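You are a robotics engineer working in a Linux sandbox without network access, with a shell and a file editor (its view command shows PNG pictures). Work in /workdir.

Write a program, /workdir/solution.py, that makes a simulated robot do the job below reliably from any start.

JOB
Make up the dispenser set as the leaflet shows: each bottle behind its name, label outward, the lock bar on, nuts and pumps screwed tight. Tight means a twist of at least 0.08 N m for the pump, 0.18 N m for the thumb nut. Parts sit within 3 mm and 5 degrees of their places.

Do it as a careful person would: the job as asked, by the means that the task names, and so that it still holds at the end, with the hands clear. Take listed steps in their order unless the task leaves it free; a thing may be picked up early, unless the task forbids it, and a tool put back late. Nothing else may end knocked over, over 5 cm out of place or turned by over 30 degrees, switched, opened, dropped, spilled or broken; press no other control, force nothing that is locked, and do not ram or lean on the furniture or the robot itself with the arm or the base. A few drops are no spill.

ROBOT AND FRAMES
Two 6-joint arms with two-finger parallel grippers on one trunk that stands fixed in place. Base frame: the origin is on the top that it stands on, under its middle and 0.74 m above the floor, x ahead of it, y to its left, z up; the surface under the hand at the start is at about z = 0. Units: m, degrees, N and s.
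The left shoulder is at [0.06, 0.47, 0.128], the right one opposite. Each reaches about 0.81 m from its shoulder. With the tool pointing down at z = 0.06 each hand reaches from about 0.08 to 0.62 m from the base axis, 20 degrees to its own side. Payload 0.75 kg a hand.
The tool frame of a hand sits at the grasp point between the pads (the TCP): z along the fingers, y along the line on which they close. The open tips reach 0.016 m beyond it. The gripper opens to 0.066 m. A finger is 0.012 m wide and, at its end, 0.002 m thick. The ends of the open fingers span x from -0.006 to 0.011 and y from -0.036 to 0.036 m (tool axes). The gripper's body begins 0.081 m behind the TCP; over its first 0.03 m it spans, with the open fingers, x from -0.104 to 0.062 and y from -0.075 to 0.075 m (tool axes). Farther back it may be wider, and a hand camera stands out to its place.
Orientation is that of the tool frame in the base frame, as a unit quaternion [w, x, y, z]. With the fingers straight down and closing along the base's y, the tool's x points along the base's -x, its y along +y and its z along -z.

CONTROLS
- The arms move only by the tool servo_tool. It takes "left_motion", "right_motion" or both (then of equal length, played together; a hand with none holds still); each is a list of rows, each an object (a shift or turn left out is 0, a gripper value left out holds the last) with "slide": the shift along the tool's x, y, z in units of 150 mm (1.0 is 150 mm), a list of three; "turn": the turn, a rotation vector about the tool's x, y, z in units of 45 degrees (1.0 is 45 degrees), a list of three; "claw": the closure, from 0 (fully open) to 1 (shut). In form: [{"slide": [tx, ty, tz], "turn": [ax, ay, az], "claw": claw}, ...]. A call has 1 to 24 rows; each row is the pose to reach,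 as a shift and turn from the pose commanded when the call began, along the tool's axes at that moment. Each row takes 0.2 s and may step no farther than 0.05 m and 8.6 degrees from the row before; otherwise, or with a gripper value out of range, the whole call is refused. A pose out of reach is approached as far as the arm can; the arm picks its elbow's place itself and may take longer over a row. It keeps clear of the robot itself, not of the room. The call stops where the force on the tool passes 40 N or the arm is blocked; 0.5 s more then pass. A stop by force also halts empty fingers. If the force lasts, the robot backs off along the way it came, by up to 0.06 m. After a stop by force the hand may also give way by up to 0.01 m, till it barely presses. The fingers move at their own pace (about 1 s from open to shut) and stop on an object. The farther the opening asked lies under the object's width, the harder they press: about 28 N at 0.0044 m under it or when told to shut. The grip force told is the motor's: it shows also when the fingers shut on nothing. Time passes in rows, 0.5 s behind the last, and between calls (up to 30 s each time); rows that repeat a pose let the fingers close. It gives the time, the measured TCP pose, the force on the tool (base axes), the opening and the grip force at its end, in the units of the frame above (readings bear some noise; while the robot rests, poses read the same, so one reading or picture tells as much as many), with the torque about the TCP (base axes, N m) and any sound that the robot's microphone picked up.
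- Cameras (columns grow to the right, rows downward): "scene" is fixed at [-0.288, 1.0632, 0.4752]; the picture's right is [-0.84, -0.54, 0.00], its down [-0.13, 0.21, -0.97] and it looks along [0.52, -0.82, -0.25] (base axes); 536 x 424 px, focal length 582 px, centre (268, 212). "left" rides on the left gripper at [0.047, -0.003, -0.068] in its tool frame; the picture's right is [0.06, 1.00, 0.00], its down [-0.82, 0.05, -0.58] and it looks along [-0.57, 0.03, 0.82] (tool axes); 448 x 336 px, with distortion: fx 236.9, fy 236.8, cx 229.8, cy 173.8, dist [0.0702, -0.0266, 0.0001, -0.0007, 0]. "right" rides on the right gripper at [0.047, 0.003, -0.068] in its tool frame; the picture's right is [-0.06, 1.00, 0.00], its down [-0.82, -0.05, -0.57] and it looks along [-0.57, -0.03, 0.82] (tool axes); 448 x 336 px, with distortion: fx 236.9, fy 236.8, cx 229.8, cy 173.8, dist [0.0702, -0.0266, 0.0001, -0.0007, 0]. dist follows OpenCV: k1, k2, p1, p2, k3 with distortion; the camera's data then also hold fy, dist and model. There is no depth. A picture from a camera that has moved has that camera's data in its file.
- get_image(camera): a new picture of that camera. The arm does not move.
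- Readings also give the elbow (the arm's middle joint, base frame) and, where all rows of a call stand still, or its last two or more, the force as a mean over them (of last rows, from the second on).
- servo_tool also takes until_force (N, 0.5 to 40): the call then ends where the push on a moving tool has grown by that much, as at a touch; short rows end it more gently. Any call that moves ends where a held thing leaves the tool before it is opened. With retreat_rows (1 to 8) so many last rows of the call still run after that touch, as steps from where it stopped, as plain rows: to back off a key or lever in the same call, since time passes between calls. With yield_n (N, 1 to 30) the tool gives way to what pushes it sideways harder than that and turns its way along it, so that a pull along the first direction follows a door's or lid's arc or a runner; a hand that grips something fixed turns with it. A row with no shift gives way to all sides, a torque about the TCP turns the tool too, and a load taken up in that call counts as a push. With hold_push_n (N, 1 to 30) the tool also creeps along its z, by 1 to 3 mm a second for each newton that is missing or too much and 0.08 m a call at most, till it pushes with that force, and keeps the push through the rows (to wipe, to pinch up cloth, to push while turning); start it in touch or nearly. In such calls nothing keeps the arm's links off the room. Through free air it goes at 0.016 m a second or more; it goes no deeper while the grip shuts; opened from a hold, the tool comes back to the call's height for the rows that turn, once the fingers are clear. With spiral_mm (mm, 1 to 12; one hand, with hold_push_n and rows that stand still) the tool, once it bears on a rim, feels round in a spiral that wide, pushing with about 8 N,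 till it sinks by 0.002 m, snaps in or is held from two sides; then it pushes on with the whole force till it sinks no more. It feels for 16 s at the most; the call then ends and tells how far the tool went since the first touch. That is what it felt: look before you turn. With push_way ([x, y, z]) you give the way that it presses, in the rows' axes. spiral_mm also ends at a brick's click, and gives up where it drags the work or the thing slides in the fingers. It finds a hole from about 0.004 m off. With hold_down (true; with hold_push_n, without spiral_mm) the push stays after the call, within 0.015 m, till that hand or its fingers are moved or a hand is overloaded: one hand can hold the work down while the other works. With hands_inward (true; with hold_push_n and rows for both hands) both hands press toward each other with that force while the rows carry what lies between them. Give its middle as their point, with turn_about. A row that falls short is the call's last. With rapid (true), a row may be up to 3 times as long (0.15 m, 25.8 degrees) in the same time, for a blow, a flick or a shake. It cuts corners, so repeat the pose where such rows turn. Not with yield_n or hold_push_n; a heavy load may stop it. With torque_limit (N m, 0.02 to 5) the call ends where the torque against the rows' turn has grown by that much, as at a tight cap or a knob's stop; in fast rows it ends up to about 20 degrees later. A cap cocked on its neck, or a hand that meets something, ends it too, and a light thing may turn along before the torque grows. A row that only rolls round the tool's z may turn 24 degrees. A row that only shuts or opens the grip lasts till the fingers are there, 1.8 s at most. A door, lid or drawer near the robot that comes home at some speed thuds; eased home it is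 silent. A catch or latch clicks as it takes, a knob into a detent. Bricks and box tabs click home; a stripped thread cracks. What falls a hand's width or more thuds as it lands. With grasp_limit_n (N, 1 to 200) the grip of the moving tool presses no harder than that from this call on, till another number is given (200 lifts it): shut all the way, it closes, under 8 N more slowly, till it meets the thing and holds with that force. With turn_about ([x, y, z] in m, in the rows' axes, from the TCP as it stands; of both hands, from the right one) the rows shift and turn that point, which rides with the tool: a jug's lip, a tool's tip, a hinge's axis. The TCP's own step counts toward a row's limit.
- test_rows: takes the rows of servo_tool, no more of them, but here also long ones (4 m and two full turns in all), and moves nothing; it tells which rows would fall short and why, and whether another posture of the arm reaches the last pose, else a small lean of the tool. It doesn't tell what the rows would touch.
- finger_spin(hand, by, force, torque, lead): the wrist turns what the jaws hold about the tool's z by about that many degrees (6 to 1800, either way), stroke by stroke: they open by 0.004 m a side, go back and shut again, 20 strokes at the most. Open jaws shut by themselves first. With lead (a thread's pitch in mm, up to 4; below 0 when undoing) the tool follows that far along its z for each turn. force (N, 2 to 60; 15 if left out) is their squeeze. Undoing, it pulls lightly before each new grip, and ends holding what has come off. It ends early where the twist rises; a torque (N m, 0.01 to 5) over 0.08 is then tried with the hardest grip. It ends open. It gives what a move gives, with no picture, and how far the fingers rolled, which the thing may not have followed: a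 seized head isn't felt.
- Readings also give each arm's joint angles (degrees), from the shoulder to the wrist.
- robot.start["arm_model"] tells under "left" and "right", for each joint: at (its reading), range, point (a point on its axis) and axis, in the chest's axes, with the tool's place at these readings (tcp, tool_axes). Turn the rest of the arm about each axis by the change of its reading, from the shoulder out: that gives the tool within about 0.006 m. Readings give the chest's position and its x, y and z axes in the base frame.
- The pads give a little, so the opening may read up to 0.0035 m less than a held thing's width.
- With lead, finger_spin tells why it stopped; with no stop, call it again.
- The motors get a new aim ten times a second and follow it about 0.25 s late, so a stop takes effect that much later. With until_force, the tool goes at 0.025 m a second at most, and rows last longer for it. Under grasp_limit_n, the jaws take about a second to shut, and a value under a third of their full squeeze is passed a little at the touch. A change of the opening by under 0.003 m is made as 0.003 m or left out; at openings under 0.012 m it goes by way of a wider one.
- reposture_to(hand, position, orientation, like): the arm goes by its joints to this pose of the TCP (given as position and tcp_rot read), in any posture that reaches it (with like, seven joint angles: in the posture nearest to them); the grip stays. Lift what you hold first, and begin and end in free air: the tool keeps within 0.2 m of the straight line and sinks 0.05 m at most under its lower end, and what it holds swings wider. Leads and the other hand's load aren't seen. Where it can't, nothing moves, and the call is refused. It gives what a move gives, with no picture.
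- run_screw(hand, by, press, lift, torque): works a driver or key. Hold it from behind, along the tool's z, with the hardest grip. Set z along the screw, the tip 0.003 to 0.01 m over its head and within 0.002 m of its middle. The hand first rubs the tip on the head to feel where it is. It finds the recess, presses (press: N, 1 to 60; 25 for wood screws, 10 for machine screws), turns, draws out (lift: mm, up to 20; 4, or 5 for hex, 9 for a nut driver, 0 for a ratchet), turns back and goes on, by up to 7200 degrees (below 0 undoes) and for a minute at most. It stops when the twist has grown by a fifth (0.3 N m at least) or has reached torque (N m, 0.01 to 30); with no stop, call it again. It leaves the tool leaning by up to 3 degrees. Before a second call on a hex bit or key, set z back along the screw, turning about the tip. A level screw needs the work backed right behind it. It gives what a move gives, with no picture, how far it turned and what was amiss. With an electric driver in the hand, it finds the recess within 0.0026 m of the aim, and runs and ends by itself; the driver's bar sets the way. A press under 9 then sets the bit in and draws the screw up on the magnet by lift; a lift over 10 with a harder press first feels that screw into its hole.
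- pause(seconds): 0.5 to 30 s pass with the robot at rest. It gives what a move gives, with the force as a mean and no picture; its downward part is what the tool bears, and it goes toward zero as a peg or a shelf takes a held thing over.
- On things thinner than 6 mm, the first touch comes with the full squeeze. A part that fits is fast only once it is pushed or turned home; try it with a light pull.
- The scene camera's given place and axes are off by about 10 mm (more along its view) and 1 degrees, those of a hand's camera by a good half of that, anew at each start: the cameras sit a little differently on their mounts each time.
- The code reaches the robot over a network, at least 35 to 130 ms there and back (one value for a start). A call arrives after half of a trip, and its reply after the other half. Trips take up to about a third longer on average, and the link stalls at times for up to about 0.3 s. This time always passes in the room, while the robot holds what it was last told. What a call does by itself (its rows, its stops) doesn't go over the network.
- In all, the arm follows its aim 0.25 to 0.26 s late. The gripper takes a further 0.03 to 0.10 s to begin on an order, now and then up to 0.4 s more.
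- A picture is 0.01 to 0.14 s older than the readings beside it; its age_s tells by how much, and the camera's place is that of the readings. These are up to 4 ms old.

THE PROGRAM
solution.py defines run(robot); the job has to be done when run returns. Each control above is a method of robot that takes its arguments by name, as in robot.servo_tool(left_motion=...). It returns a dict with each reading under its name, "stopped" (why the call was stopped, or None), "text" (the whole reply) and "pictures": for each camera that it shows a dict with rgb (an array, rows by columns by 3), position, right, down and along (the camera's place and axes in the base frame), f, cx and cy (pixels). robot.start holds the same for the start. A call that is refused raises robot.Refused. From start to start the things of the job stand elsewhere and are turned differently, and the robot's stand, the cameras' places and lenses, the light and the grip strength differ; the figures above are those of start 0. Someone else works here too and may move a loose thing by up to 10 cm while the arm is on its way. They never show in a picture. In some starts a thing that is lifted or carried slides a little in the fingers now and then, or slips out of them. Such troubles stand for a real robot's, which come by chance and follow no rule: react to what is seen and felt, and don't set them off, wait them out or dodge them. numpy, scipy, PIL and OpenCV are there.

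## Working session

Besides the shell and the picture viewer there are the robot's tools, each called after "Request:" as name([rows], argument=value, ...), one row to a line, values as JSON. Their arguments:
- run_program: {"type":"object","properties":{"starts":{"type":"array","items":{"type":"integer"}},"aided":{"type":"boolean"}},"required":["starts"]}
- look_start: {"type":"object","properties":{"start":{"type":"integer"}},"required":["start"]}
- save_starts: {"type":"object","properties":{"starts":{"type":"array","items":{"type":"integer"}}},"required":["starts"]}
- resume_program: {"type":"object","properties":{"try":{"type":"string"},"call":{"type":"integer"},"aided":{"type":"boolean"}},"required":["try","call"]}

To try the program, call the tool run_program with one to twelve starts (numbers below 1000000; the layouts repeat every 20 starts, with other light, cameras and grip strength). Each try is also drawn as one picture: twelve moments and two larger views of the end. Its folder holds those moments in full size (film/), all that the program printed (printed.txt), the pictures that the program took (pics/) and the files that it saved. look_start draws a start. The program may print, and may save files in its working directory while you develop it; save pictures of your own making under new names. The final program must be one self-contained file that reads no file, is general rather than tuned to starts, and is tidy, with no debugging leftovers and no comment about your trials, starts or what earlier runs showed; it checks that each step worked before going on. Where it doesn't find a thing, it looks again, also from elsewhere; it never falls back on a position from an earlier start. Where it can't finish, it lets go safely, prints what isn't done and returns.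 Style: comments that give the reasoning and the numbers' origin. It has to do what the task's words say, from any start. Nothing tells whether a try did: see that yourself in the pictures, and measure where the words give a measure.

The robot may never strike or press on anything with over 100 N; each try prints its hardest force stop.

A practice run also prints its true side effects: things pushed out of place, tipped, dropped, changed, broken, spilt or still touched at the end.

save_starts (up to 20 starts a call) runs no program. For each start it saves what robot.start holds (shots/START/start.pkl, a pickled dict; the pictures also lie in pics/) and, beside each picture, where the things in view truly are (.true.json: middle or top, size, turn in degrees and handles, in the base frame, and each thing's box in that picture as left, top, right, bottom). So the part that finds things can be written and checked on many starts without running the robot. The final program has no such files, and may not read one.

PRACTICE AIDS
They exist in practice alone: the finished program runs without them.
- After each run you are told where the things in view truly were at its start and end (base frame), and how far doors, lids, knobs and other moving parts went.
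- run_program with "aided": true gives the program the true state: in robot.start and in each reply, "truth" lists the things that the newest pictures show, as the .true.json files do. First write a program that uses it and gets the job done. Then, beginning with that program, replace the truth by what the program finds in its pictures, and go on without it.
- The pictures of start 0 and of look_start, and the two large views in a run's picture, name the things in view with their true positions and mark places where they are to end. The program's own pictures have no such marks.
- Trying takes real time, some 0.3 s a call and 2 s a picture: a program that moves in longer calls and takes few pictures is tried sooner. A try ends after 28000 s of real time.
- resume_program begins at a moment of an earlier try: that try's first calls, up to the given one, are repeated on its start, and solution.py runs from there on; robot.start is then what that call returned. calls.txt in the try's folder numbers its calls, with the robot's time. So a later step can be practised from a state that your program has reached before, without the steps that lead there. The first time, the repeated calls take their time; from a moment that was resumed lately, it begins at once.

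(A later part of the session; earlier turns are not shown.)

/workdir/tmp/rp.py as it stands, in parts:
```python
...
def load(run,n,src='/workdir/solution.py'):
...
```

Request:
run_program(starts=[251,252,253,254,255,256,257,259,278,1261,1262,1263])

```text
start 251: the program ran to its end; ended at 1336 s after 786 calls; force stops 0; side effects: none; picture: runs/072_start251/film.png
truly, at the start (base frame, m): dispenser stand middle [0.333, 0.039, 0.064], turned 179.0 degrees; shampoo bottle middle [0.34, 0.354, 0.068], turned -90.0 degrees; conditioner bottle middle [0.44, 0.355, 0.068], turned -90.0 degrees; body wash bottle middle [0.24, 0.354, 0.068], turned -90.0 degrees; lock bar middle [0.353, -0.176, 0.024], turned 15.0 degrees; pump middle [0.289, -0.287, 0.074], turned -75.0 degrees; pump middle [0.371, -0.264, 0.074], turned -75.0 degrees; pump middle [0.453, -0.242, 0.074], turned -75.0 degrees; thumb nut middle [0.29, 0.269, 0.016], turned 0.0 degrees; thumb nut middle [0.39, 0.269, 0.016], turned 0.0 degrees; blue pump tray middle [0.365, -0.219, 0.047], turned -75.0 degrees; blue bottle tray middle [0.34, 0.319, 0.007], turned -90.0 degrees; dispenser leaflet middle [0.7, 0.0, 0.133], turned -94.0 degrees
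truly, at the end (base frame, m): dispenser stand middle [0.216, 0.006, 0.064], turned -167.0 degrees; shampoo bottle middle [0.281, 0.021, 0.074], turned -169.0 degrees; conditioner bottle middle [0.216, 0.006, 0.074], turned -169.0 degrees; body wash bottle middle [0.152, -0.009, 0.074], turned -169.0 degrees; lock bar middle [0.216, 0.006, 0.112], turned 12.0 degrees; pump middle [0.218, 0.012, 0.1], turned 162.0 degrees; pump middle [0.151, -0.003, 0.1], turned -168.0 degrees; pump middle [0.28, 0.027, 0.1], turned -173.0 degrees; thumb nut middle [0.335, 0.033, 0.125], turned -69.0 degrees; thumb nut middle [0.097, -0.022, 0.125], turned -80.0 degrees; blue pump tray middle [0.365, -0.219, 0.047], turned -75.0 degrees; blue bottle tray middle [0.34, 0.319, 0.007], turned -90.0 degrees; spindle middle [0.295, 0.64, 0.056], turned 0.0 degrees; divider middle [0.185, 0.643, 0.044], turned -90.0 degrees; spindle middle [0.295, 0.69, 0.056], turned 0.0 degrees
The dispenser set is made up.

start 252: the program ran to its end; ended at 1226 s after 731 calls; force stops 0; side effects: none; picture: runs/072_start252/film.png
truly, at the start (base frame, m): dispenser stand middle [0.32, 0.081, 0.064], turned 144.0 degrees; shampoo bottle middle [0.371, 0.352, 0.068], turned -89.0 degrees; conditioner bottle middle [0.471, 0.355, 0.068], turned -89.0 degrees; body wash bottle middle [0.271, 0.35, 0.068], turned -89.0 degrees; lock bar middle [0.346, -0.211, 0.024], turned 10.0 degrees; pump middle [0.273, -0.316, 0.074], turned -80.0 degrees; pump middle [0.356, -0.301, 0.074], turned -80.0 degrees; pump middle [0.44, -0.286, 0.074], turned -80.0 degrees; thumb nut middle [0.323, 0.266, 0.016], turned 1.0 degrees; thumb nut middle [0.423, 0.269, 0.016], turned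 1.0 degrees; blue pump tray middle [0.354, -0.255, 0.047], turned -80.0 degrees; blue bottle tray middle [0.372, 0.317, 0.007], turned -89.0 degrees; dispenser leaflet middle [0.667, -0.104, 0.133], turned -97.0 degrees
truly, at the end (base frame, m): dispenser stand middle [0.234, 0.002, 0.064], turned -170.0 degrees; shampoo bottle middle [0.299, 0.014, 0.074], turned -172.0 degrees; conditioner bottle middle [0.234, 0.002, 0.074], turned -172.0 degrees; body wash bottle middle [0.169, -0.01, 0.074], turned -172.0 degrees; lock bar middle [0.234, 0.001, 0.112], turned 10.0 degrees; pump middle [0.168, -0.003, 0.1], turned -172.0 degrees; pump middle [0.233, 0.008, 0.1], turned -172.0 degrees; pump middle [0.298, 0.02, 0.1], turned -177.0 degrees; thumb nut middle [0.354, 0.023, 0.125], turned -71.0 degrees; thumb nut middle [0.113, -0.02, 0.125], turned -82.0 degrees; blue pump tray middle [0.354, -0.256, 0.047], turned -80.0 degrees; blue bottle tray middle [0.372, 0.317, 0.007], turned -89.0 degrees; spindle middle [0.295, 0.64, 0.056], turned 0.0 degrees; divider middle [0.185, 0.643, 0.044], turned -90.0 degrees; dispenser leaflet middle [0.667, -0.104, 0.133], turned -97.0 degrees; divider middle [0.185, 0.691, 0.044], turned -90.0 degrees
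The dispenser set is made up.

start 253: the program ran to its end; ended at 1853 s after 1014 calls; force stops 1, the hardest at 40 N; side effects: none; picture: runs/072_start253/film.png
truly, at the start (base frame, m): dispenser stand middle [0.312, 0.069, 0.064], turned 39.0 degrees; shampoo bottle middle [0.367, 0.349, 0.068], turned -93.0 degrees; conditioner bottle middle [0.467, 0.344, 0.068], turned -93.0 degrees; body wash bottle middle [0.267, 0.353, 0.068], turned -93.0 degrees; lock bar middle [0.346, -0.184, 0.024], turned 8.0 degrees; pump middle [0.268, -0.286, 0.074], turned -82.0 degrees; pump middle [0.352, -0.274, 0.074], turned -82.0 degrees; thumb nut middle [0.313, 0.266, 0.016], turned -3.0 degrees; thumb nut middle [0.413, 0.262, 0.016], turned -3.0 degrees; blue pump tray middle [0.352, -0.229, 0.047], turned -82.0 degrees; blue bottle tray middle [0.365, 0.314, 0.007], turned -93.0 degrees; dispenser leaflet middle [0.697, -0.014, 0.133], turned -104.0 degrees
truly, at the end (base frame, m): dispenser stand middle [0.27, -0.003, 0.064], turned 4.0 degrees; shampoo bottle middle [0.204, -0.006, 0.074], turned 3.0 degrees; conditioner bottle middle [0.271, -0.002, 0.074], turned 3.0 degrees; body wash bottle middle [0.336, 0.002, 0.074], turned 2.0 degrees; lock bar middle [0.27, -0.003, 0.112], turned 4.0 degrees; pump middle [0.335, -0.005, 0.1], turned -13.0 degrees; pump middle [0.27, -0.008, 0.1], turned -11.0 degrees; pump middle [0.203, -0.013, 0.1], turned -8.0 degrees; thumb nut middle [0.148, -0.01, 0.125], turned -69.0 degrees; thumb nut middle [0.392, 0.005, 0.125], turned -86.0 degrees; blue pump tray middle [0.352, -0.229, 0.047], turned -82.0 degrees; blue bottle tray middle [0.365, 0.314, 0.007], turned -93.0 degrees
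The dispenser set is made up.

start 254: the program ran to its end; ended at 1461 s after 844 calls; force stops 0; side effects: none; picture: runs/072_start254/film.png
truly, at the start (base frame, m): dispenser stand middle [0.323, -0.001, 0.064], turned -33.0 degrees; shampoo bottle middle [0.341, 0.388, 0.068], turned -89.0 degrees; conditioner bottle middle [0.441, 0.39, 0.068], turned -89.0 degrees; body wash bottle middle [0.241, 0.387, 0.068], turned -89.0 degrees; lock bar middle [0.372, -0.184, 0.024], turned 0.0 degrees; pump middle [0.28, -0.274, 0.074], turned -90.0 degrees; pump middle [0.365, -0.274, 0.074], turned -90.0 degrees; pump middle [0.453, -0.293, 0.074], turned -114.0 degrees; thumb nut middle [0.292, 0.303, 0.016], turned 1.0 degrees; thumb nut middle [0.392, 0.304, 0.016], turned 1.0 degrees; blue pump tray middle [0.372, -0.229, 0.047], turned -90.0 degrees; blue bottle tray middle [0.341, 0.354, 0.007], turned -89.0 degrees; dispenser leaflet middle [0.69, 0.081, 0.133], turned -83.0 degrees
truly, at the end (base frame, m): dispenser stand middle [0.226, 0.005, 0.064], turned 11.0 degrees; shampoo bottle middle [0.161, -0.007, 0.074], turned 9.0 degrees; conditioner bottle middle [0.226, 0.005, 0.074], turned 9.0 degrees; body wash bottle middle [0.29, 0.018, 0.074], turned 9.0 degrees; lock bar middle [0.225, 0.005, 0.112], turned 11.0 degrees; pump middle [0.29, 0.011, 0.1], turned -6.0 degrees; pump middle [0.225, -0.001, 0.1], turned -5.0 degrees; pump middle [0.161, -0.013, 0.1], turned 0.0 degrees; thumb nut middle [0.106, -0.017, 0.125], turned -71.0 degrees; thumb nut middle [0.345, 0.028, 0.125], turned -132.0 degrees; blue pump tray middle [0.372, -0.229, 0.047], turned -90.0 degrees; blue bottle tray middle [0.341, 0.353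, 0.007], turned -89.0 degrees; spindle middle [0.295, 0.64, 0.056], turned 0.0 degrees; divider middle [0.185, 0.643, 0.044], turned -90.0 degrees; spindle middle [0.295, 0.69, 0.056], turned 0.0 degrees; divider middle [0.185, 0.691, 0.044], turned -90.0 degrees
The dispenser set is made up.

start 255: the program ran to its end; ended at 1234 s after 733 calls; force stops 0; side effects: none; picture: runs/072_start255/film.png
truly, at the start (base frame, m): dispenser stand middle [0.349, 0.014, 0.064], turned -178.0 degrees; shampoo bottle middle [0.377, 0.351, 0.068], turned -97.0 degrees; conditioner bottle middle [0.476, 0.338, 0.068], turned -97.0 degrees; body wash bottle middle [0.278, 0.364, 0.068], turned -97.0 degrees; lock bar middle [0.359, -0.166, 0.024], turned -2.0 degrees; pump middle [0.264, -0.252, 0.074], turned -92.0 degrees; pump middle [0.349, -0.255, 0.074], turned -92.0 degrees; pump middle [0.434, -0.259, 0.074], turned -92.0 degrees; thumb nut middle [0.316, 0.273, 0.016], turned -7.0 degrees; thumb nut middle [0.415, 0.26, 0.016], turned -7.0 degrees; blue pump tray middle [0.357, -0.211, 0.047], turned -92.0 degrees; blue bottle tray middle [0.372, 0.317, 0.007], turned -97.0 degrees; dispenser leaflet middle [0.685, 0.061, 0.133], turned -86.0 degrees
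truly, at the end (base frame, m): dispenser stand middle [0.217, 0.0, 0.064], turned -171.0 degrees; shampoo bottle middle [0.283, 0.01, 0.074], turned -173.0 degrees; conditioner bottle middle [0.217, 0.0, 0.074], turned -173.0 degrees; body wash bottle middle [0.152, -0.011, 0.074], turned -171.0 degrees; lock bar middle [0.217, -0.001, 0.112], turned 9.0 degrees; pump middle [0.218, 0.006, 0.1], turned 172.0 degrees; pump middle [0.153, -0.005, 0.1], turned 174.0 degrees; pump middle [0.282, 0.016, 0.1], turned -172.0 degrees; thumb nut middle [0.338, 0.019, 0.125], turned -75.0 degrees; thumb nut middle [0.097, -0.02, 0.125], turned -94.0 degrees; blue pump tray middle [0.357, -0.212, 0.047], turned -92.0 degrees; blue bottle tray middle [0.372, 0.317, 0.007], turned -97.0 degrees
The dispenser set is made up.

start 256: the program ran to its end; ended at 1504 s after 885 calls; force stops 0; side effects: none; picture: runs/072_start256/film.png
truly, at the start (base frame, m): dispenser stand middle [0.326, 0.08, 0.064], turned 7.0 degrees; shampoo bottle middle [0.347, 0.359, 0.068], turned -70.0 degrees; conditioner bottle middle [0.441, 0.393, 0.068], turned -70.0 degrees; body wash bottle middle [0.253, 0.324, 0.068], turned -70.0 degrees; lock bar middle [0.341, -0.143, 0.024], turned 12.0 degrees; pump middle [0.271, -0.25, 0.074], turned -78.0 degrees; pump middle [0.354, -0.232, 0.074], turned -78.0 degrees; pump middle [0.437, -0.214, 0.074], turned -78.0 degrees; thumb nut middle [0.33, 0.261, 0.016], turned 20.0 degrees; thumb nut middle [0.423, 0.296, 0.016], turned 20.0 degrees; blue pump tray middle [0.351, -0.187, 0.047], turned -78.0 degrees; blue bottle tray middle [0.359, 0.326, 0.007], turned -70.0 degrees; dispenser leaflet middle [0.689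, 0.027, 0.133], turned -94.0 degrees
truly, at the end (base frame, m): dispenser stand middle [0.218, 0.013, 0.064], turned 12.0 degrees; shampoo bottle middle [0.153, 0.0, 0.074], turned 10.0 degrees; conditioner bottle middle [0.218, 0.013, 0.074], turned 10.0 degrees; body wash bottle middle [0.283, 0.027, 0.074], turned 10.0 degrees; lock bar middle [0.217, 0.013, 0.112], turned 11.0 degrees; pump middle [0.213, 0.009, 0.1], turned -47.0 degrees; pump middle [0.282, 0.02, 0.1], turned -4.0 degrees; pump middle [0.153, -0.007, 0.1], turned -5.0 degrees; thumb nut middle [0.099, -0.012, 0.125], turned -58.0 degrees; thumb nut middle [0.337, 0.038, 0.125], turned -167.0 degrees; blue pump tray middle [0.351, -0.187, 0.047], turned -78.0 degrees; blue bottle tray middle [0.359, 0.326, 0.007], turned -70.0 degrees
The dispenser set is made up.

start 257: the program ran to its end; ended at 1715 s after 1133 calls; force stops 0; side effects: none; picture: runs/072_start257/film.png
truly, at the start (base frame, m): dispenser stand middle [0.315, 0.015, 0.064], turned 75.0 degrees; shampoo bottle middle [0.38, 0.346, 0.068], turned -94.0 degrees; conditioner bottle middle [0.48, 0.34, 0.068], turned -94.0 degrees; body wash bottle middle [0.28, 0.352, 0.068], turned -94.0 degrees; lock bar middle [0.388, -0.198, 0.024], turned 0.0 degrees; pump middle [0.296, -0.288, 0.074], turned -90.0 degrees; pump middle [0.381, -0.288, 0.074], turned -90.0 degrees; pump middle [0.466, -0.289, 0.074], turned -90.0 degrees; thumb nut middle [0.325, 0.264, 0.016], turned -4.0 degrees; thumb nut middle [0.424, 0.258, 0.016], turned -4.0 degrees; blue pump tray middle [0.388, -0.243, 0.047], turned -90.0 degrees; blue bottle tray middle [0.378, 0.311, 0.007], turned -94.0 degrees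; dispenser leaflet middle [0.677, 0.099, 0.133], turned -89.0 degrees
truly, at the end (base frame, m): dispenser stand middle [0.228, 0.003, 0.064], turned 10.0 degrees; shampoo bottle middle [0.163, -0.008, 0.074], turned 8.0 degrees; conditioner bottle middle [0.228, 0.003, 0.074], turned 8.0 degrees; body wash bottle middle [0.293, 0.015, 0.074], turned 9.0 degrees; lock bar middle [0.228, 0.003, 0.112], turned 10.0 degrees; pump middle [0.294, 0.009, 0.1], turned 9.0 degrees; pump middle [0.163, -0.015, 0.1], turned -7.0 degrees; pump middle [0.229, -0.003, 0.1], turned 9.0 degrees; thumb nut middle [0.108, -0.018, 0.125], turned -61.0 degrees; thumb nut middle [0.348, 0.025, 0.125], turned -83.0 degrees; blue pump tray middle [0.388, -0.243, 0.047], turned -90.0 degrees; blue bottle tray middle [0.378, 0.311, 0.007], turned -94.0 degrees; spindle middle [0.295, 0.64, 0.056], turned 0.0 degrees; divider middle [0.185, 0.643, 0.044], turned -90.0 degrees; spindle middle [0.295, 0.69, 0.056], turned 0.0 degrees; dispenser leaflet middle [0.677, 0.099, 0.133], turned -89.0 degrees
The dispenser set is made up.

start 259: the program ran to its end; ended at 1490 s after 861 calls; force stops 0; side effects: none; picture: runs/072_start259/film.png
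truly, at the start (base frame, m): dispenser stand middle [0.417, 0.026, 0.064], turned 96.0 degrees; shampoo bottle middle [0.352, 0.341, 0.068], turned -87.0 degrees; conditioner bottle middle [0.452, 0.346, 0.068], turned -87.0 degrees; body wash bottle middle [0.252, 0.337, 0.068], turned -87.0 degrees; lock bar middle [0.368, -0.25, 0.024], turned 6.0 degrees; pump middle [0.285, -0.348, 0.074], turned -84.0 degrees; pump middle [0.37, -0.34, 0.074], turned -84.0 degrees; pump middle [0.455, -0.332, 0.074], turned -84.0 degrees; thumb nut middle [0.306, 0.254, 0.016], turned 3.0 degrees; thumb nut middle [0.406, 0.259, 0.016], turned 3.0 degrees; blue pump tray middle [0.372, -0.294, 0.047], turned -84.0 degrees; blue bottle tray middle [0.354, 0.306, 0.007], turned -87.0 degrees; dispenser leaflet middle [0.691, -0.048, 0.133], turned -100.0 degrees
truly, at the end (base frame, m): dispenser stand middle [0.209, -0.005, 0.064], turned 12.0 degrees; shampoo bottle middle [0.144, -0.019, 0.074], turned 11.0 degrees; conditioner bottle middle [0.209, -0.005, 0.074], turned 12.0 degrees; body wash bottle middle [0.273, 0.01, 0.074], turned 11.0 degrees; lock bar middle [0.209, -0.006, 0.112], turned 12.0 degrees; pump middle [0.211, -0.012, 0.1], turned 13.0 degrees; pump middle [0.274, 0.003, 0.1], turned 4.0 degrees; pump middle [0.144, -0.025, 0.1], turned -1.0 degrees; thumb nut middle [0.089, -0.031, 0.125], turned 62.0 degrees; thumb nut middle [0.328, 0.021, 0.125], turned -67.0 degrees; blue pump tray middle [0.372, -0.295, 0.047], turned -84.0 degrees; blue bottle tray middle [0.357, 0.303, 0.007], turned -87.0 degrees
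The dispenser set is made up.

start 278: the program ran to its end; ended at 1358 s after 806 calls; force stops 0; side effects: none; picture: runs/072_start278/film.png
truly, at the start (base frame, m): dispenser stand middle [0.433, 0.025, 0.064], turned 70.0 degrees; shampoo bottle middle [0.362, 0.36, 0.068], turned -88.0 degrees; conditioner bottle middle [0.462, 0.363, 0.068], turned -88.0 degrees; body wash bottle middle [0.262, 0.356, 0.068], turned -88.0 degrees; lock bar middle [0.348, -0.204, 0.024], turned 5.0 degrees; pump middle [0.265, -0.302, 0.074], turned -85.0 degrees; pump middle [0.349, -0.295, 0.074], turned -85.0 degrees; thumb nut middle [0.315, 0.273, 0.016], turned 2.0 degrees; thumb nut middle [0.415, 0.277, 0.016], turned 2.0 degrees; blue pump tray middle [0.352, -0.249, 0.047], turned -85.0 degrees; blue bottle tray middle [0.364, 0.325, 0.007], turned -88.0 degrees; dispenser leaflet middle [0.647, -0.031, 0.133], turned -95.0 degrees
truly, at the end (base frame, m): dispenser stand middle [0.232, 0.006, 0.064], turned 12.0 degrees; shampoo bottle middle [0.167, -0.007, 0.074], turned 10.0 degrees; conditioner bottle middle [0.232, 0.005, 0.074], turned 11.0 degrees; body wash bottle middle [0.296, 0.019, 0.074], turned 10.0 degrees; lock bar middle [0.231, 0.005, 0.112], turned 11.0 degrees; pump middle [0.166, -0.014, 0.1], turned -5.0 degrees; pump middle [0.297, 0.013, 0.1], turned 5.0 degrees; pump middle [0.231, -0.001, 0.1], turned -12.0 degrees; thumb nut middle [0.112, -0.018, 0.125], turned -56.0 degrees; thumb nut middle [0.351, 0.03, 0.125], turned -85.0 degrees; blue pump tray middle [0.352, -0.249, 0.047], turned -85.0 degrees; blue bottle tray middle [0.364, 0.325, 0.007], turned -88.0 degrees; spindle middle [0.295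, 0.64, 0.056], turned 0.0 degrees; dispenser leaflet middle [0.647, -0.031, 0.133], turned -95.0 degrees
The dispenser set is made up.

start 1261: the program ran to its end; ended at 1242 s after 731 calls; force stops 0; side effects: none; picture: runs/072_start1261/film.png
truly, at the start (base frame, m): dispenser stand middle [0.319, 0.011, 0.064], turned -6.0 degrees; shampoo bottle middle [0.38, 0.36, 0.068], turned -92.0 degrees; conditioner bottle middle [0.48, 0.356, 0.068], turned -92.0 degrees; body wash bottle middle [0.28, 0.364, 0.068], turned -92.0 degrees; lock bar middle [0.377, -0.172, 0.024], turned -8.0 degrees; pump middle [0.274, -0.249, 0.074], turned -98.0 degrees; pump middle [0.358, -0.26, 0.074], turned -98.0 degrees; pump middle [0.443, -0.271, 0.074], turned -98.0 degrees; thumb nut middle [0.327, 0.277, 0.016], turned -2.0 degrees; thumb nut middle [0.427, 0.273, 0.016], turned -2.0 degrees; blue pump tray middle [0.371, -0.216, 0.047], turned -98.0 degrees; blue bottle tray middle [0.379, 0.325, 0.007], turned -92.0 degrees; dispenser leaflet middle [0.684, 0.057, 0.133], turned -91.0 degrees
truly, at the end (base frame, m): dispenser stand middle [0.217, 0.004, 0.064], turned 11.0 degrees; shampoo bottle middle [0.152, -0.008, 0.074], turned 9.0 degrees; conditioner bottle middle [0.217, 0.004, 0.074], turned 9.0 degrees; body wash bottle middle [0.281, 0.017, 0.074], turned 11.0 degrees; lock bar middle [0.217, 0.005, 0.112], turned 11.0 degrees; pump middle [0.151, -0.014, 0.1], turned -6.0 degrees; pump middle [0.279, 0.011, 0.1], turned -15.0 degrees; pump middle [0.216, -0.002, 0.1], turned -5.0 degrees; thumb nut middle [0.097, -0.019, 0.125], turned -4.0 degrees; thumb nut middle [0.336, 0.027, 0.125], turned -92.0 degrees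; blue pump tray middle [0.371, -0.216, 0.047], turned -98.0 degrees; blue bottle tray middle [0.379, 0.325, 0.007], turned -92.0 degrees; spindle middle [0.295, 0.64, 0.056], turned 0.0 degrees; divider middle [0.185, 0.643, 0.044], turned -90.0 degrees; spindle middle [0.295, 0.69, 0.056], turned 0.0 degrees; divider middle [0.185, 0.691, 0.044], turned -90.0 degrees
The dispenser set is made up.

start 1262: the program ran to its end; ended at 1260 s after 742 calls; force stops 0; side effects: none; picture: runs/072_start1262/film.png
truly, at the start (base frame, m): dispenser stand middle [0.334, 0.048, 0.064], turned 0.0 degrees; shampoo bottle middle [0.345, 0.354, 0.068], turned -80.0 degrees; conditioner bottle middle [0.443, 0.37, 0.068], turned -80.0 degrees; body wash bottle middle [0.246, 0.337, 0.068], turned -80.0 degrees; lock bar middle [0.37, -0.178, 0.024], turned -7.0 degrees; pump middle [0.268, -0.256, 0.074], turned -97.0 degrees; pump middle [0.353, -0.267, 0.074], turned -97.0 degrees; pump middle [0.437, -0.277, 0.074], turned -97.0 degrees; thumb nut middle [0.31, 0.261, 0.016], turned 10.0 degrees; thumb nut middle [0.408, 0.278, 0.016], turned 10.0 degrees; blue pump tray middle [0.365, -0.223, 0.047], turned -97.0 degrees; blue bottle tray middle [0.35, 0.319, 0.007], turned -80.0 degrees; dispenser leaflet middle [0.698, -0.009, 0.133], turned -83.0 degrees
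truly, at the end (base frame, m): dispenser stand middle [0.209, 0.009, 0.064], turned 13.0 degrees; shampoo bottle middle [0.145, -0.005, 0.074], turned 11.0 degrees; conditioner bottle middle [0.209, 0.009, 0.074], turned 11.0 degrees; body wash bottle middle [0.274, 0.024, 0.074], turned 11.0 degrees; lock bar middle [0.209, 0.009, 0.112], turned 13.0 degrees; pump middle [0.211, 0.003, 0.1], turned 12.0 degrees; pump middle [0.274, 0.017, 0.1], turned 1.0 degrees; pump middle [0.146, -0.011, 0.1], turned 7.0 degrees; thumb nut middle [0.09, -0.017, 0.125], turned -123.0 degrees; thumb nut middle [0.328, 0.036, 0.125], turned -74.0 degrees; blue pump tray middle [0.365, -0.223, 0.047], turned -97.0 degrees; blue bottle tray middle [0.35, 0.319, 0.007], turned -80.0 degrees
The dispenser set is made up.

start 1263: the program ran to its end; ended at 1240 s after 719 calls; force stops 0; side effects: none; picture: runs/072_start1263/film.png
truly, at the start (base frame, m): dispenser stand middle [0.352, 0.051, 0.064], turned -176.0 degrees; shampoo bottle middle [0.349, 0.391, 0.068], turned -72.0 degrees; conditioner bottle middle [0.444, 0.422, 0.068], turned -72.0 degrees; body wash bottle middle [0.254, 0.36, 0.068], turned -72.0 degrees; lock bar middle [0.386, -0.247, 0.024], turned -1.0 degrees; pump middle [0.292, -0.335, 0.074], turned -91.0 degrees; pump middle [0.377, -0.337, 0.074], turned -91.0 degrees; pump middle [0.454, -0.315, 0.074], turned -114.0 degrees; thumb nut middle [0.328, 0.295, 0.016], turned 18.0 degrees; thumb nut middle [0.423, 0.326, 0.016], turned 18.0 degrees; blue pump tray middle [0.385, -0.292, 0.047], turned -91.0 degrees; blue bottle tray middle [0.36, 0.358, 0.007], turned -72.0 degrees; dispenser leaflet middle [0.685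, 0.013, 0.133], turned -99.0 degrees
truly, at the end (base frame, m): dispenser stand middle [0.207, 0.011, 0.064], turned -164.0 degrees; shampoo bottle middle [0.271, 0.03, 0.074], turned -166.0 degrees; conditioner bottle middle [0.207, 0.011, 0.074], turned -164.0 degrees; body wash bottle middle [0.144, -0.007, 0.074], turned -166.0 degrees; lock bar middle [0.208, 0.011, 0.112], turned 16.0 degrees; pump middle [0.205, 0.017, 0.1], turned -161.0 degrees; pump middle [0.144, 0.0, 0.1], turned 179.0 degrees; pump middle [0.27, 0.036, 0.1], turned -169.0 degrees; thumb nut middle [0.325, 0.045, 0.125], turned -47.0 degrees; thumb nut middle [0.09, -0.023, 0.125], turned -71.0 degrees; blue pump tray middle [0.385, -0.292, 0.047], turned -91.0 degrees; blue bottle tray middle [0.36, 0.358, 0.007], turned -72.0 degrees; spindle middle [0.295, 0.64, 0.056], turned 0.0 degrees
The dispenser set is made up.
```

```bash
cd /workdir && ls runs/072_start253 && cat runs/072_start253/printed.txt | tail -20; echo ----; grep -n -i -E "stop|force|block" runs/072_start253/calls.txt | head -30; echo ----; head -5 runs/072_start253/calls.txt; echo ---; cat runs/072_start257/printed.txt | tail; for s in 251 252 253 254 255 256 257 259 278 1261 1262 1263; do echo "== $s"; cat runs/072_start$s/printed.txt; done
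```

```text
calls.txt
film
film.png
pics
printed.txt
solution.py
The dispenser set is made up.
----
----
1 2.6 s servo_tool
2 5.0 s servo_tool
3 5.1 s get_image
4 9.7 s servo_tool
5 9.8 s get_image
---
The dispenser set is made up.
== 251
The dispenser set is made up.
== 252
The dispenser set is made up.
== 253
The dispenser set is made up.
== 254
The dispenser set is made up.
== 255
The dispenser set is made up.
== 256
The dispenser set is made up.
== 257
The dispenser set is made up.
== 259
The dispenser set is made up.
== 278
The dispenser set is made up.
== 1261
The dispenser set is made up.
== 1262
The dispenser set is made up.
== 1263
The dispenser set is made up.
```

View /workdir/runs/072_start253/film.png

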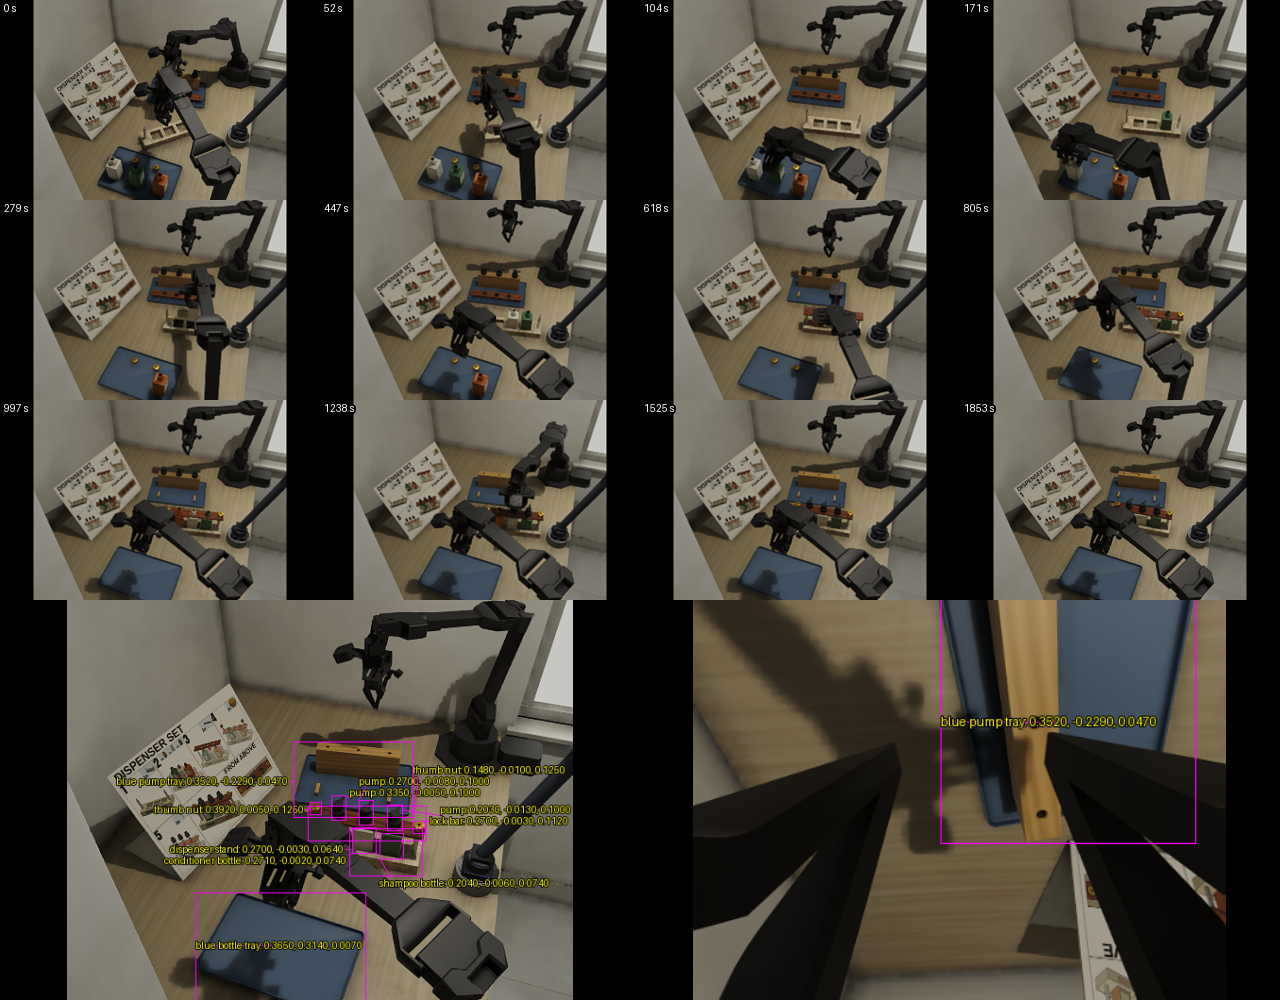

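View /workdir/runs/072_start257/film.png

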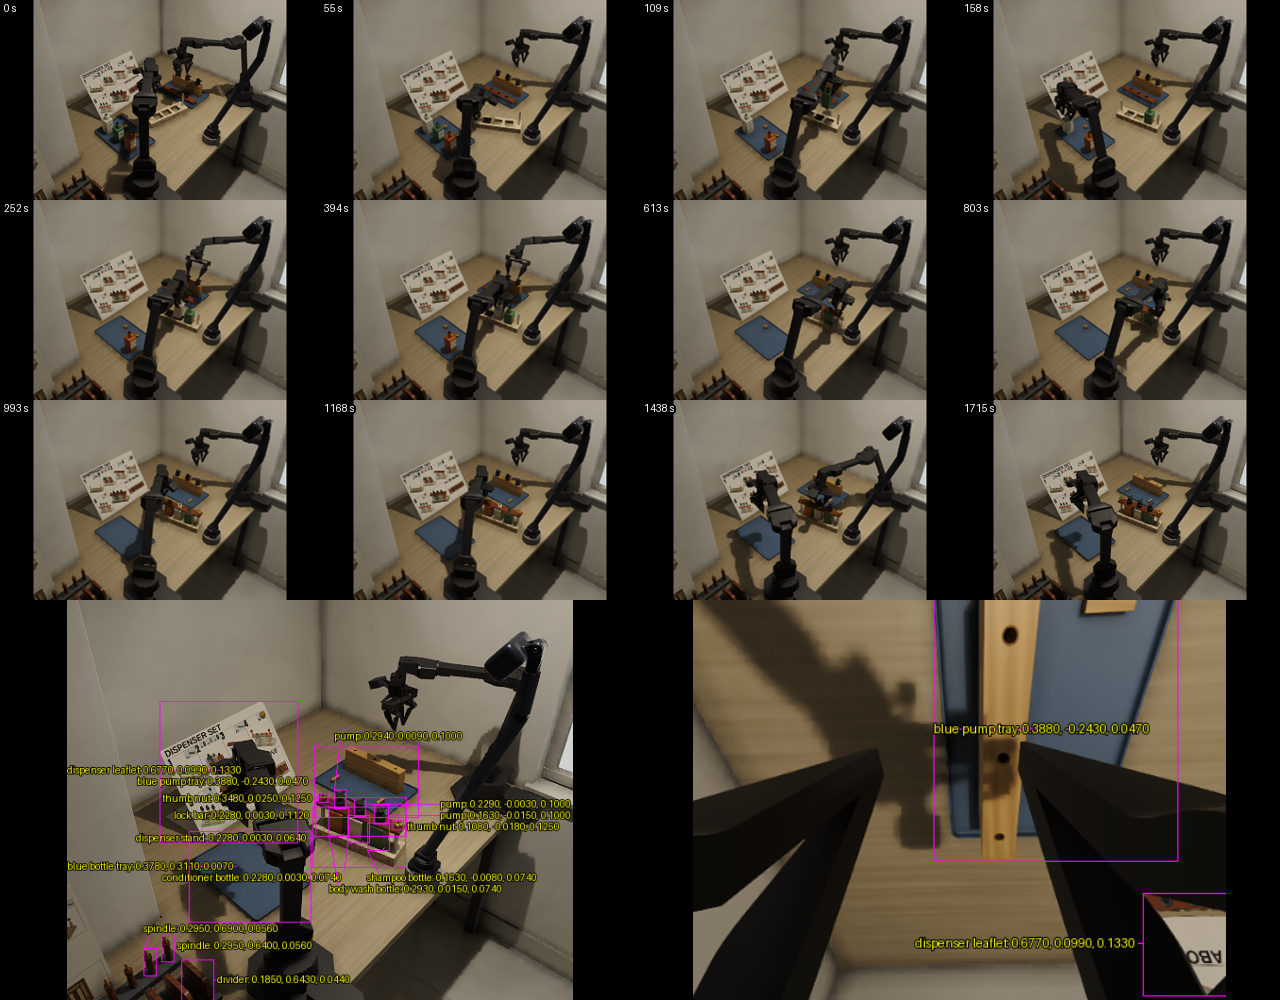

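```bash
cd /workdir && for s in 253 257; do echo == $s; awk '{print $4}' runs/072_start$s/calls.txt | sort | uniq -c; done; ls runs/072_start253/pics | head -20; ls runs/072_start253/pics | wc -l; awk 'NR>1{d=$2-p; if(d>8) print $1,$2,$4,"dt",d} {p=$2}' runs/072_start253/calls.txt | head -60; ls runs/072_start253/film
```

```text
== 253
    249 get_image
     29 reposture_to
    726 servo_tool
     10 test_rows
== 257
    258 get_image
     25 reposture_to
    840 servo_tool
     10 test_rows
000_left.json
000_left.png
000_right.json
000_right.png
000_scene.json
000_scene.png
004_left.json
004_left.png
006_left.json
006_left.png
009_left.json
009_left.png
013_right.json
013_right.png
015_right.json
015_right.png
018_right.json
018_right.png
020_right.json
020_right.png
504
138 232.6 servo_tool dt 15
185 343.6 servo_tool dt 16.8
231 447.2 servo_tool dt 14.4
389 705.4 servo_tool dt 10.2
519 940.0 servo_tool dt 9
583 1059.7 servo_tool dt 19.8
676 1226.7 servo_tool dt 20.9
784 1401.7 servo_tool dt 19.7
798 1437.4 servo_tool dt 19.7
811 1471.5 servo_tool dt 19.8
840 1525.2 servo_tool dt 10.8
846 1546.9 servo_tool dt 8.6
887 1623.5 servo_tool dt 10.2
893 1645.8 servo_tool dt 8.8
919 1695.4 servo_tool dt 19.3
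932 1730.0 servo_tool dt 19.7
00_0s.png
01_52s.png
02_104s.png
03_171s.png
04_279s.png
05_447s.png
06_618s.png
07_805s.png
08_997s.png
09_1238s.png
10_1525s.png
11_1853s.png
```

```bash
cd /workdir && f=$(ls runs/072_start253/pics/*.json | head -1); cat $f; echo; ls tmp | head -80; cat build.py
```

```text
{"position": [0.2407, 0.2042, 0.3647], "right": [-0.0566, 0.9983, 0.0135], "down": [0.8248, 0.0392, 0.564], "along": [0.5625, 0.0431, -0.8257], "f": 236.9, "cx": 229.8, "cy": 173.8, "fy": 236.8, "dist": [0.0702, -0.0266, 0.0001, -0.0007, 0], "model": "radial", "age_s": 0.033}
_all.py
a.png
a1.py
a2.py
a3.py
a4.py
a5.py
bs.sh
c.png
cal_items.pkl
crop.py
dev_bak_048
dev_bak_051
dev_bak_057
ds.py
ds_1.pkl
ds_10.pkl
ds_3.pkl
ds_4.pkl
ds_8.pkl
ds_9.pkl
ed50.py
ed51.py
ed52.py
ed53.py
eq.py
eq057_start227
eq057_start229
f1.py
f2.py
f3.py
f4.py
f5.py
f6.py
f7.py
f8.py
final.py
final_058.py
g1.py
g2.py
g3.py
g4.py
h1.py
h2.py
i1.py
i2.py
lay.py
lg.sh
m.png
m1.png
mkds.py
mont.py
noz.py
nutfit.py
nyaw.py
o1.txt
o2.txt
p1.py
p2.py
p3.py
pyaw.py
q0.txt
q1.py
q1.txt
q2.py
q3.py
r1.py
rd.py
replay
replay_state
rp.py
s50_arm_jointspace.py
sheet.py
sheet_left.png
sheet_right.png
sheet_scene.png
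show.py
sm.sh
sol047.py
sol052.py
"""python3 build.py [final] [extra.py] [RUN CALL]: joins dev/sNN_*.py into solution.py.
With RUN and CALL the job's state at that call is embedded; extra.py then defines resume(job)."""
import glob,sys,re,os,io,pickle,base64,zlib
src=''.join(open(f).read() for f in sorted(glob.glob('/workdir/dev/s[0-9][0-9]_*.py')))
if 'final' in sys.argv:
    src=''.join(l for l in src.splitlines(True) if not l.rstrip().endswith('#DEV'))
else:
    src+=''.join(open(a).read() for a in sys.argv[1:] if a.endswith('.py'))
    rest=[a for a in sys.argv[1:] if not a.endswith('.py')]
    if rest:
        import replay
        d,n=os.path.abspath('runs/'+rest[0]),int(rest[1]); cache=f'{d}/state{n}.bin'
        if not os.path.exists(cache): open(cache,'wb').write(replay.state_at(d,n))
        src+='''
_STATE=%r
def run(robot):
    import io,base64,zlib
    class U(pickle.Unpickler):
        def persistent_load(s,n): return robot if n=='robot' else None if n=='none' else globals().get(n) or globals()['Job']
    job=U(io.BytesIO(zlib.decompress(base64.b64decode(_STATE)))).load(); _Dev.scene=job; _Dev.calls=%d
    job.__class__=[c for c in globals().values() if isinstance(c,type) and issubclass(c,Scene)][-1]
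    for a in job.arms: a.take(robot.start)
    resume(job)
'''%(base64.b64encode(zlib.compress(open(cache,'rb').read())).decode(),n)
    src+=open('/workdir/dev/devlog.py').read()
compile(src,'solution.py','exec'); open('/workdir/solution.py','w').write(src); print(len(src.splitlines()),'lines')
```

```bash
cd /workdir && cat tmp/mont.py | head -30; python3 - <<'E'
import glob,json,os,re
calls={int(l.split()[0]):float(l.split()[1]) for l in open('runs/072_start253/calls.txt')}
for f in sorted(glob.glob('runs/072_start253/pics/*.json'),key=lambda f:int(os.path.basename(f).split('_')[0])):
    n=int(os.path.basename(f).split('_')[0])
    if 95<n<300:
        j=json.load(open(f)); print(os.path.basename(f),calls.get(n-1),j['position'])
E
```

```text
import sys,cv2,numpy as np,os
def mont(files,out,cols=4,scale=1.0,gamma=0.7):
    ims=[]
    for f in files:
        im=cv2.imread(f) if isinstance(f,str) else f
        im=cv2.resize(im,(int(448*scale),int(336*scale)),interpolation=cv2.INTER_CUBIC if scale>1 else cv2.INTER_AREA)
        im=((im/255.)**gamma*255).astype(np.uint8)
        if isinstance(f,str): cv2.putText(im,os.path.basename(f)[:-4],(4,14),0,0.45,(0,255,255),1)
        ims.append(im)
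    while len(ims)%cols: ims.append(ims[0]*0)
    cv2.imwrite(out,np.vstack([np.hstack(ims[i:i+cols]) for i in range(0,len(ims),cols)]))
if __name__=='__main__':
    mont(sys.argv[3:],'/workdir/tmp/m.png',int(sys.argv[1]),float(sys.argv[2]))
098_left.json 158.7 [0.1449, 0.0326, 0.1832]
099_right.json 162.0 [0.2562, -0.2356, 0.2776]
101_left.json 164.0 [0.1453, 0.033, 0.1739]
102_right.json 164.1 [0.2561, -0.2356, 0.2776]
107_right.json 170.0 [0.256, -0.2356, 0.2775]
108_left.json 171.5 [0.1457, 0.0324, 0.2297]
111_right.json 180.1 [0.1711, -0.1173, 0.286]
115_left.json 187.0 [0.382, 0.2719, 0.3201]
117_left.json 189.0 [0.4495, 0.2308, 0.3182]
119_left.json 191.1 [0.3587, 0.3455, 0.2824]
122_left.json 195.3 [0.4676, 0.3845, 0.2369]
124_left.json 196.4 [0.469, 0.3843, 0.193]
133_left.json 208.1 [0.469, 0.3838, 0.2031]
138_left.json 217.6 [0.1729, -0.0101, 0.2269]
139_right.json 232.6 [0.2572, -0.2342, 0.2783]
141_left.json 235.7 [0.1727, -0.0079, 0.1994]
142_right.json 241.0 [0.257, -0.2342, 0.278]
148_left.json 260.9 [0.1744, -0.0086, 0.1865]
149_right.json 261.0 [0.2565, -0.2343, 0.2774]
151_left.json 262.9 [0.1752, -0.0095, 0.1702]
152_right.json 264.7 [0.2563, -0.2343, 0.2773]
157_right.json 270.6 [0.2562, -0.2343, 0.2771]
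158_left.json 272.4 [0.1762, -0.0109, 0.2215]
161_left.json 283.1 [0.1625, 0.1758, 0.3324]
165_right.json 286.4 [0.1724, -0.1408, 0.2516]
169_left.json 291.8 [0.1129, 0.0098, 0.2432]
173_right.json 299.8 [0.2692, -0.1004, 0.242]
175_right.json 308.4 [0.1136, -0.0116, 0.2796]
179_left.json 314.4 [0.2632, 0.0063, 0.2303]
181_left.json 316.4 [0.2629, 0.0047, 0.2026]
189_left.json 352.3 [0.2607, 0.0047, 0.2105]
193_left.json 363.6 [0.2053, 0.0431, 0.2374]
194_right.json 367.3 [0.2597, -0.2364, 0.275]
196_left.json 372.6 [0.2074, 0.0421, 0.2132]
197_right.json 374.5 [0.2594, -0.2364, 0.2748]
205_right.json 384.1 [0.1597, -0.1758, 0.331]
210_left.json 395.4 [0.261, 0.0028, 0.201]
219_right.json 410.6 [0.172, -0.138, 0.2519]
223_left.json 420.9 [0.1121, 0.0095, 0.2429]
226_right.json 425.1 [0.2683, -0.0994, 0.2428]
228_right.json 427.0 [0.1122, -0.0096, 0.2801]
232_left.json 447.2 [0.2639, 0.0071, 0.2299]
234_left.json 450.3 [0.2639, 0.0061, 0.1987]
242_left.json 473.4 [0.2617, 0.0055, 0.2125]
246_left.json 477.0 [0.2088, 0.0422, 0.2392]
247_right.json 477.1 [0.259, -0.2361, 0.2775]
249_left.json 479.0 [0.2091, 0.0426, 0.2142]
250_right.json 480.9 [0.2588, -0.2361, 0.2772]
257_right.json 496.9 [0.1592, -0.1758, 0.3309]
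262_left.json 501.6 [0.262, 0.0028, 0.2006]
269_left.json 513.9 [0.1733, 0.1322, 0.2522]
273_right.json 516.6 [0.117, -0.0117, 0.2372]
275_right.json 518.7 [0.2663, -0.097, 0.2407]
277_right.json 520.7 [0.1141, -0.0097, 0.2803]
279_right.json 523.4 [0.2342, -0.1047, 0.2811]
283_left.json 528.4 [0.169, 0.3056, 0.3251]
285_left.json 530.3 [0.1605, 0.3583, 0.2859]
287_left.json 532.2 [0.2248, 0.3544, 0.2341]
289_left.json 537.5 [0.2239, 0.3546, 0.1907]
294_left.json 549.4 [0.2223, 0.3558, 0.1926]
299_left.json 557.2 [0.2954, -0.036, 0.2216]
```

```bash
cd /workdir/runs/072_start253/pics && python3 /workdir/tmp/mont.py 5 0.7 133_left.png 138_left.png 139_right.png 149_right.png 152_right.png 157_right.png 158_left.png 165_right.png 169_left.png 173_right.png 179_left.png 181_left.png 189_left.png 193_left.png 194_right.png 196_left.png 197_right.png 205_right.png 210_left.png 219_right.png 234_left.png 242_left.png 250_right.png 257_right.png 273_right.png && cp /workdir/tmp/m.png /workdir/tmp/m253.png; cd /workdir; ls dev; grep -n "^def \|^class \|    def " dev/s7*.py dev/s8*.py
```

```text
bundle.py
dbg.py
devlog.py
e1.py
e10.py
e11.py
e12.py
e13.py
e14.py
e15.py
e16.py
e17.py
e18.py
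e19.py
e2.py
e20.py
e21.py
e22.py
e23.py
e24.py
e25.py
e26.py
e27.py
e3.py
e4.py
e5.py
e6.py
e7.py
e8.py
e9.py
geo.py
kin0.py
p2.py
p3.py
p4.py
p5.py
p6.py
probe_lib.py
s00_head.py
s10_shapes.py
s20_view.py
s30_parts.py
s40_belief.py
s50_arm.py
s60_scene.py
s70_moves.py
s80_stand.py
s82_search.py
s84_hands.py
s85_salvage.py
s86_bottles.py
s88_bar.py
s90_nuts.py
s95_job.py
t1.py
t2.py
dev/s70_moves.py:8:class Worker(Scene):
dev/s70_moves.py:11:    def other(self, arm):
dev/s70_moves.py:14:    def ceiling(self, arm, *poses):
dev/s70_moves.py:26:    def travel(self, arm, T, opening=None):
dev/s70_moves.py:32:    def cross(self, arm, T, opening=None):
dev/s70_moves.py:38:    def park(self, arm):
dev/s70_moves.py:42:    def vantages(self, arm, point, heading, distance, lean=0.0):
dev/s70_moves.py:53:    def look_at(self, arm, point, heading, distance, lean=0.0):
dev/s70_moves.py:60:    def outward(self, arm, point):
dev/s80_stand.py:8:class StandWork(Worker):
dev/s80_stand.py:11:    def __init__(self, robot):
dev/s80_stand.py:15:    def calibrate(self, arm):
dev/s80_stand.py:25:    def track_stand(self, view, least=0.45):
dev/s80_stand.py:45:    def find_stand(self, view, near):
dev/s80_stand.py:55:    def survey_stand(self, arm, near, agreeing=2):
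dev/s80_stand.py:74:    def note_trays(self, view):
dev/s80_stand.py:82:    def spare_reach(self, at):
dev/s80_stand.py:88:    def berth(self):
dev/s80_stand.py:90:        def gap(at, points):
dev/s80_stand.py:94:        def merit(at):
dev/s80_stand.py:102:    def bring_stand(self):
dev/s80_stand.py:124:    def drag(self, end, to):
dev/s80_stand.py:128:        def grip(point, heading, height=0.066):     # the stud then ends 0.019 m under the palm
dev/s80_stand.py:170:    def let_go(self):
dev/s82_search.py:12:class Searching(StandWork):
dev/s82_search.py:15:    def survey(self, arm, wanted, company):
dev/s82_search.py:30:    def sight(self, view, thing, place, radius):
dev/s82_search.py:37:    def peer(self, point, heading, distance, lean):
dev/s82_search.py:46:    def hunt(self, thing, last):
dev/s82_search.py:72:    def locate(self, arm, thing, company):
dev/s84_hands.py:8:def grip_at(x, z, heading):
dev/s84_hands.py:13:class Handling(Searching):
dev/s84_hands.py:16:    def room(self, thing, at, grip):
dev/s84_hands.py:29:    def reaches(self, arm, T):
dev/s84_hands.py:36:    def grasp(self, arm, thing):
dev/s84_hands.py:43:    def pick(self, arm, thing, grip, height, refuges):
dev/s84_hands.py:46:        def short_by(way):
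dev/s84_hands.py:75:    def set_down(self, arm, at):
dev/s84_hands.py:79:        def over(height):
dev/s84_hands.py:90:    def put_away(self, arm):
dev/s84_hands.py:95:    def open_hand(self, arm, parent, opening):
dev/s84_hands.py:103:    def withdraw(self, arm):
dev/s84_hands.py:108:    def allow_slide(self, arm, shift, turn):
dev/s84_hands.py:113:    def check_hold(self, arm):
dev/s84_hands.py:130:    def hand_for(self, arm, goal, height=0.0, pivot=(0, 0, 0)):
dev/s84_hands.py:136:    def watch(self, arm):
dev/s84_hands.py:143:    def measure(self, arm):
dev/s84_hands.py:161:    def astray(self, thing):
dev/s84_hands.py:167:    def bring(self, arm, height):
dev/s84_hands.py:173:    def enter(self, arm, hover, rim, bevel, radii, twist=0.0):
dev/s84_hands.py:196:    def seat(self, arm):
dev/s84_hands.py:205:    def release(self, arm, opening):
dev/s84_hands.py:217:    def sits(self, thing):
dev/s85_salvage.py:7:class Salvage(Handling):
dev/s85_salvage.py:10:    def __init__(self, robot):
dev/s85_salvage.py:14:    def slanting_grips(self, thing):
dev/s85_salvage.py:31:    def free_spots(self, thing):
dev/s85_salvage.py:36:        def room(spot, points):
dev/s85_salvage.py:48:    def placings(self, thing, grip, lean, standing, spots):
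dev/s85_salvage.py:72:    def salvage(self, thing):
dev/s85_salvage.py:85:    def serves(self, arm, thing, grip):
dev/s85_salvage.py:91:    def take(self, thing, arms, grips, height=0.03, refuges=()):
dev/s86_bottles.py:11:class BottleWork(Salvage):
dev/s86_bottles.py:14:    def read_names(self):
dev/s86_bottles.py:36:    def lettering(self, view, bottle):
dev/s86_bottles.py:58:    def find_label(self, bottle):
dev/s86_bottles.py:77:    def set_bottle(self, bottle):
dev/s88_bar.py:5:class BarWork(BottleWork):
dev/s88_bar.py:8:    def set_bar(self):
```

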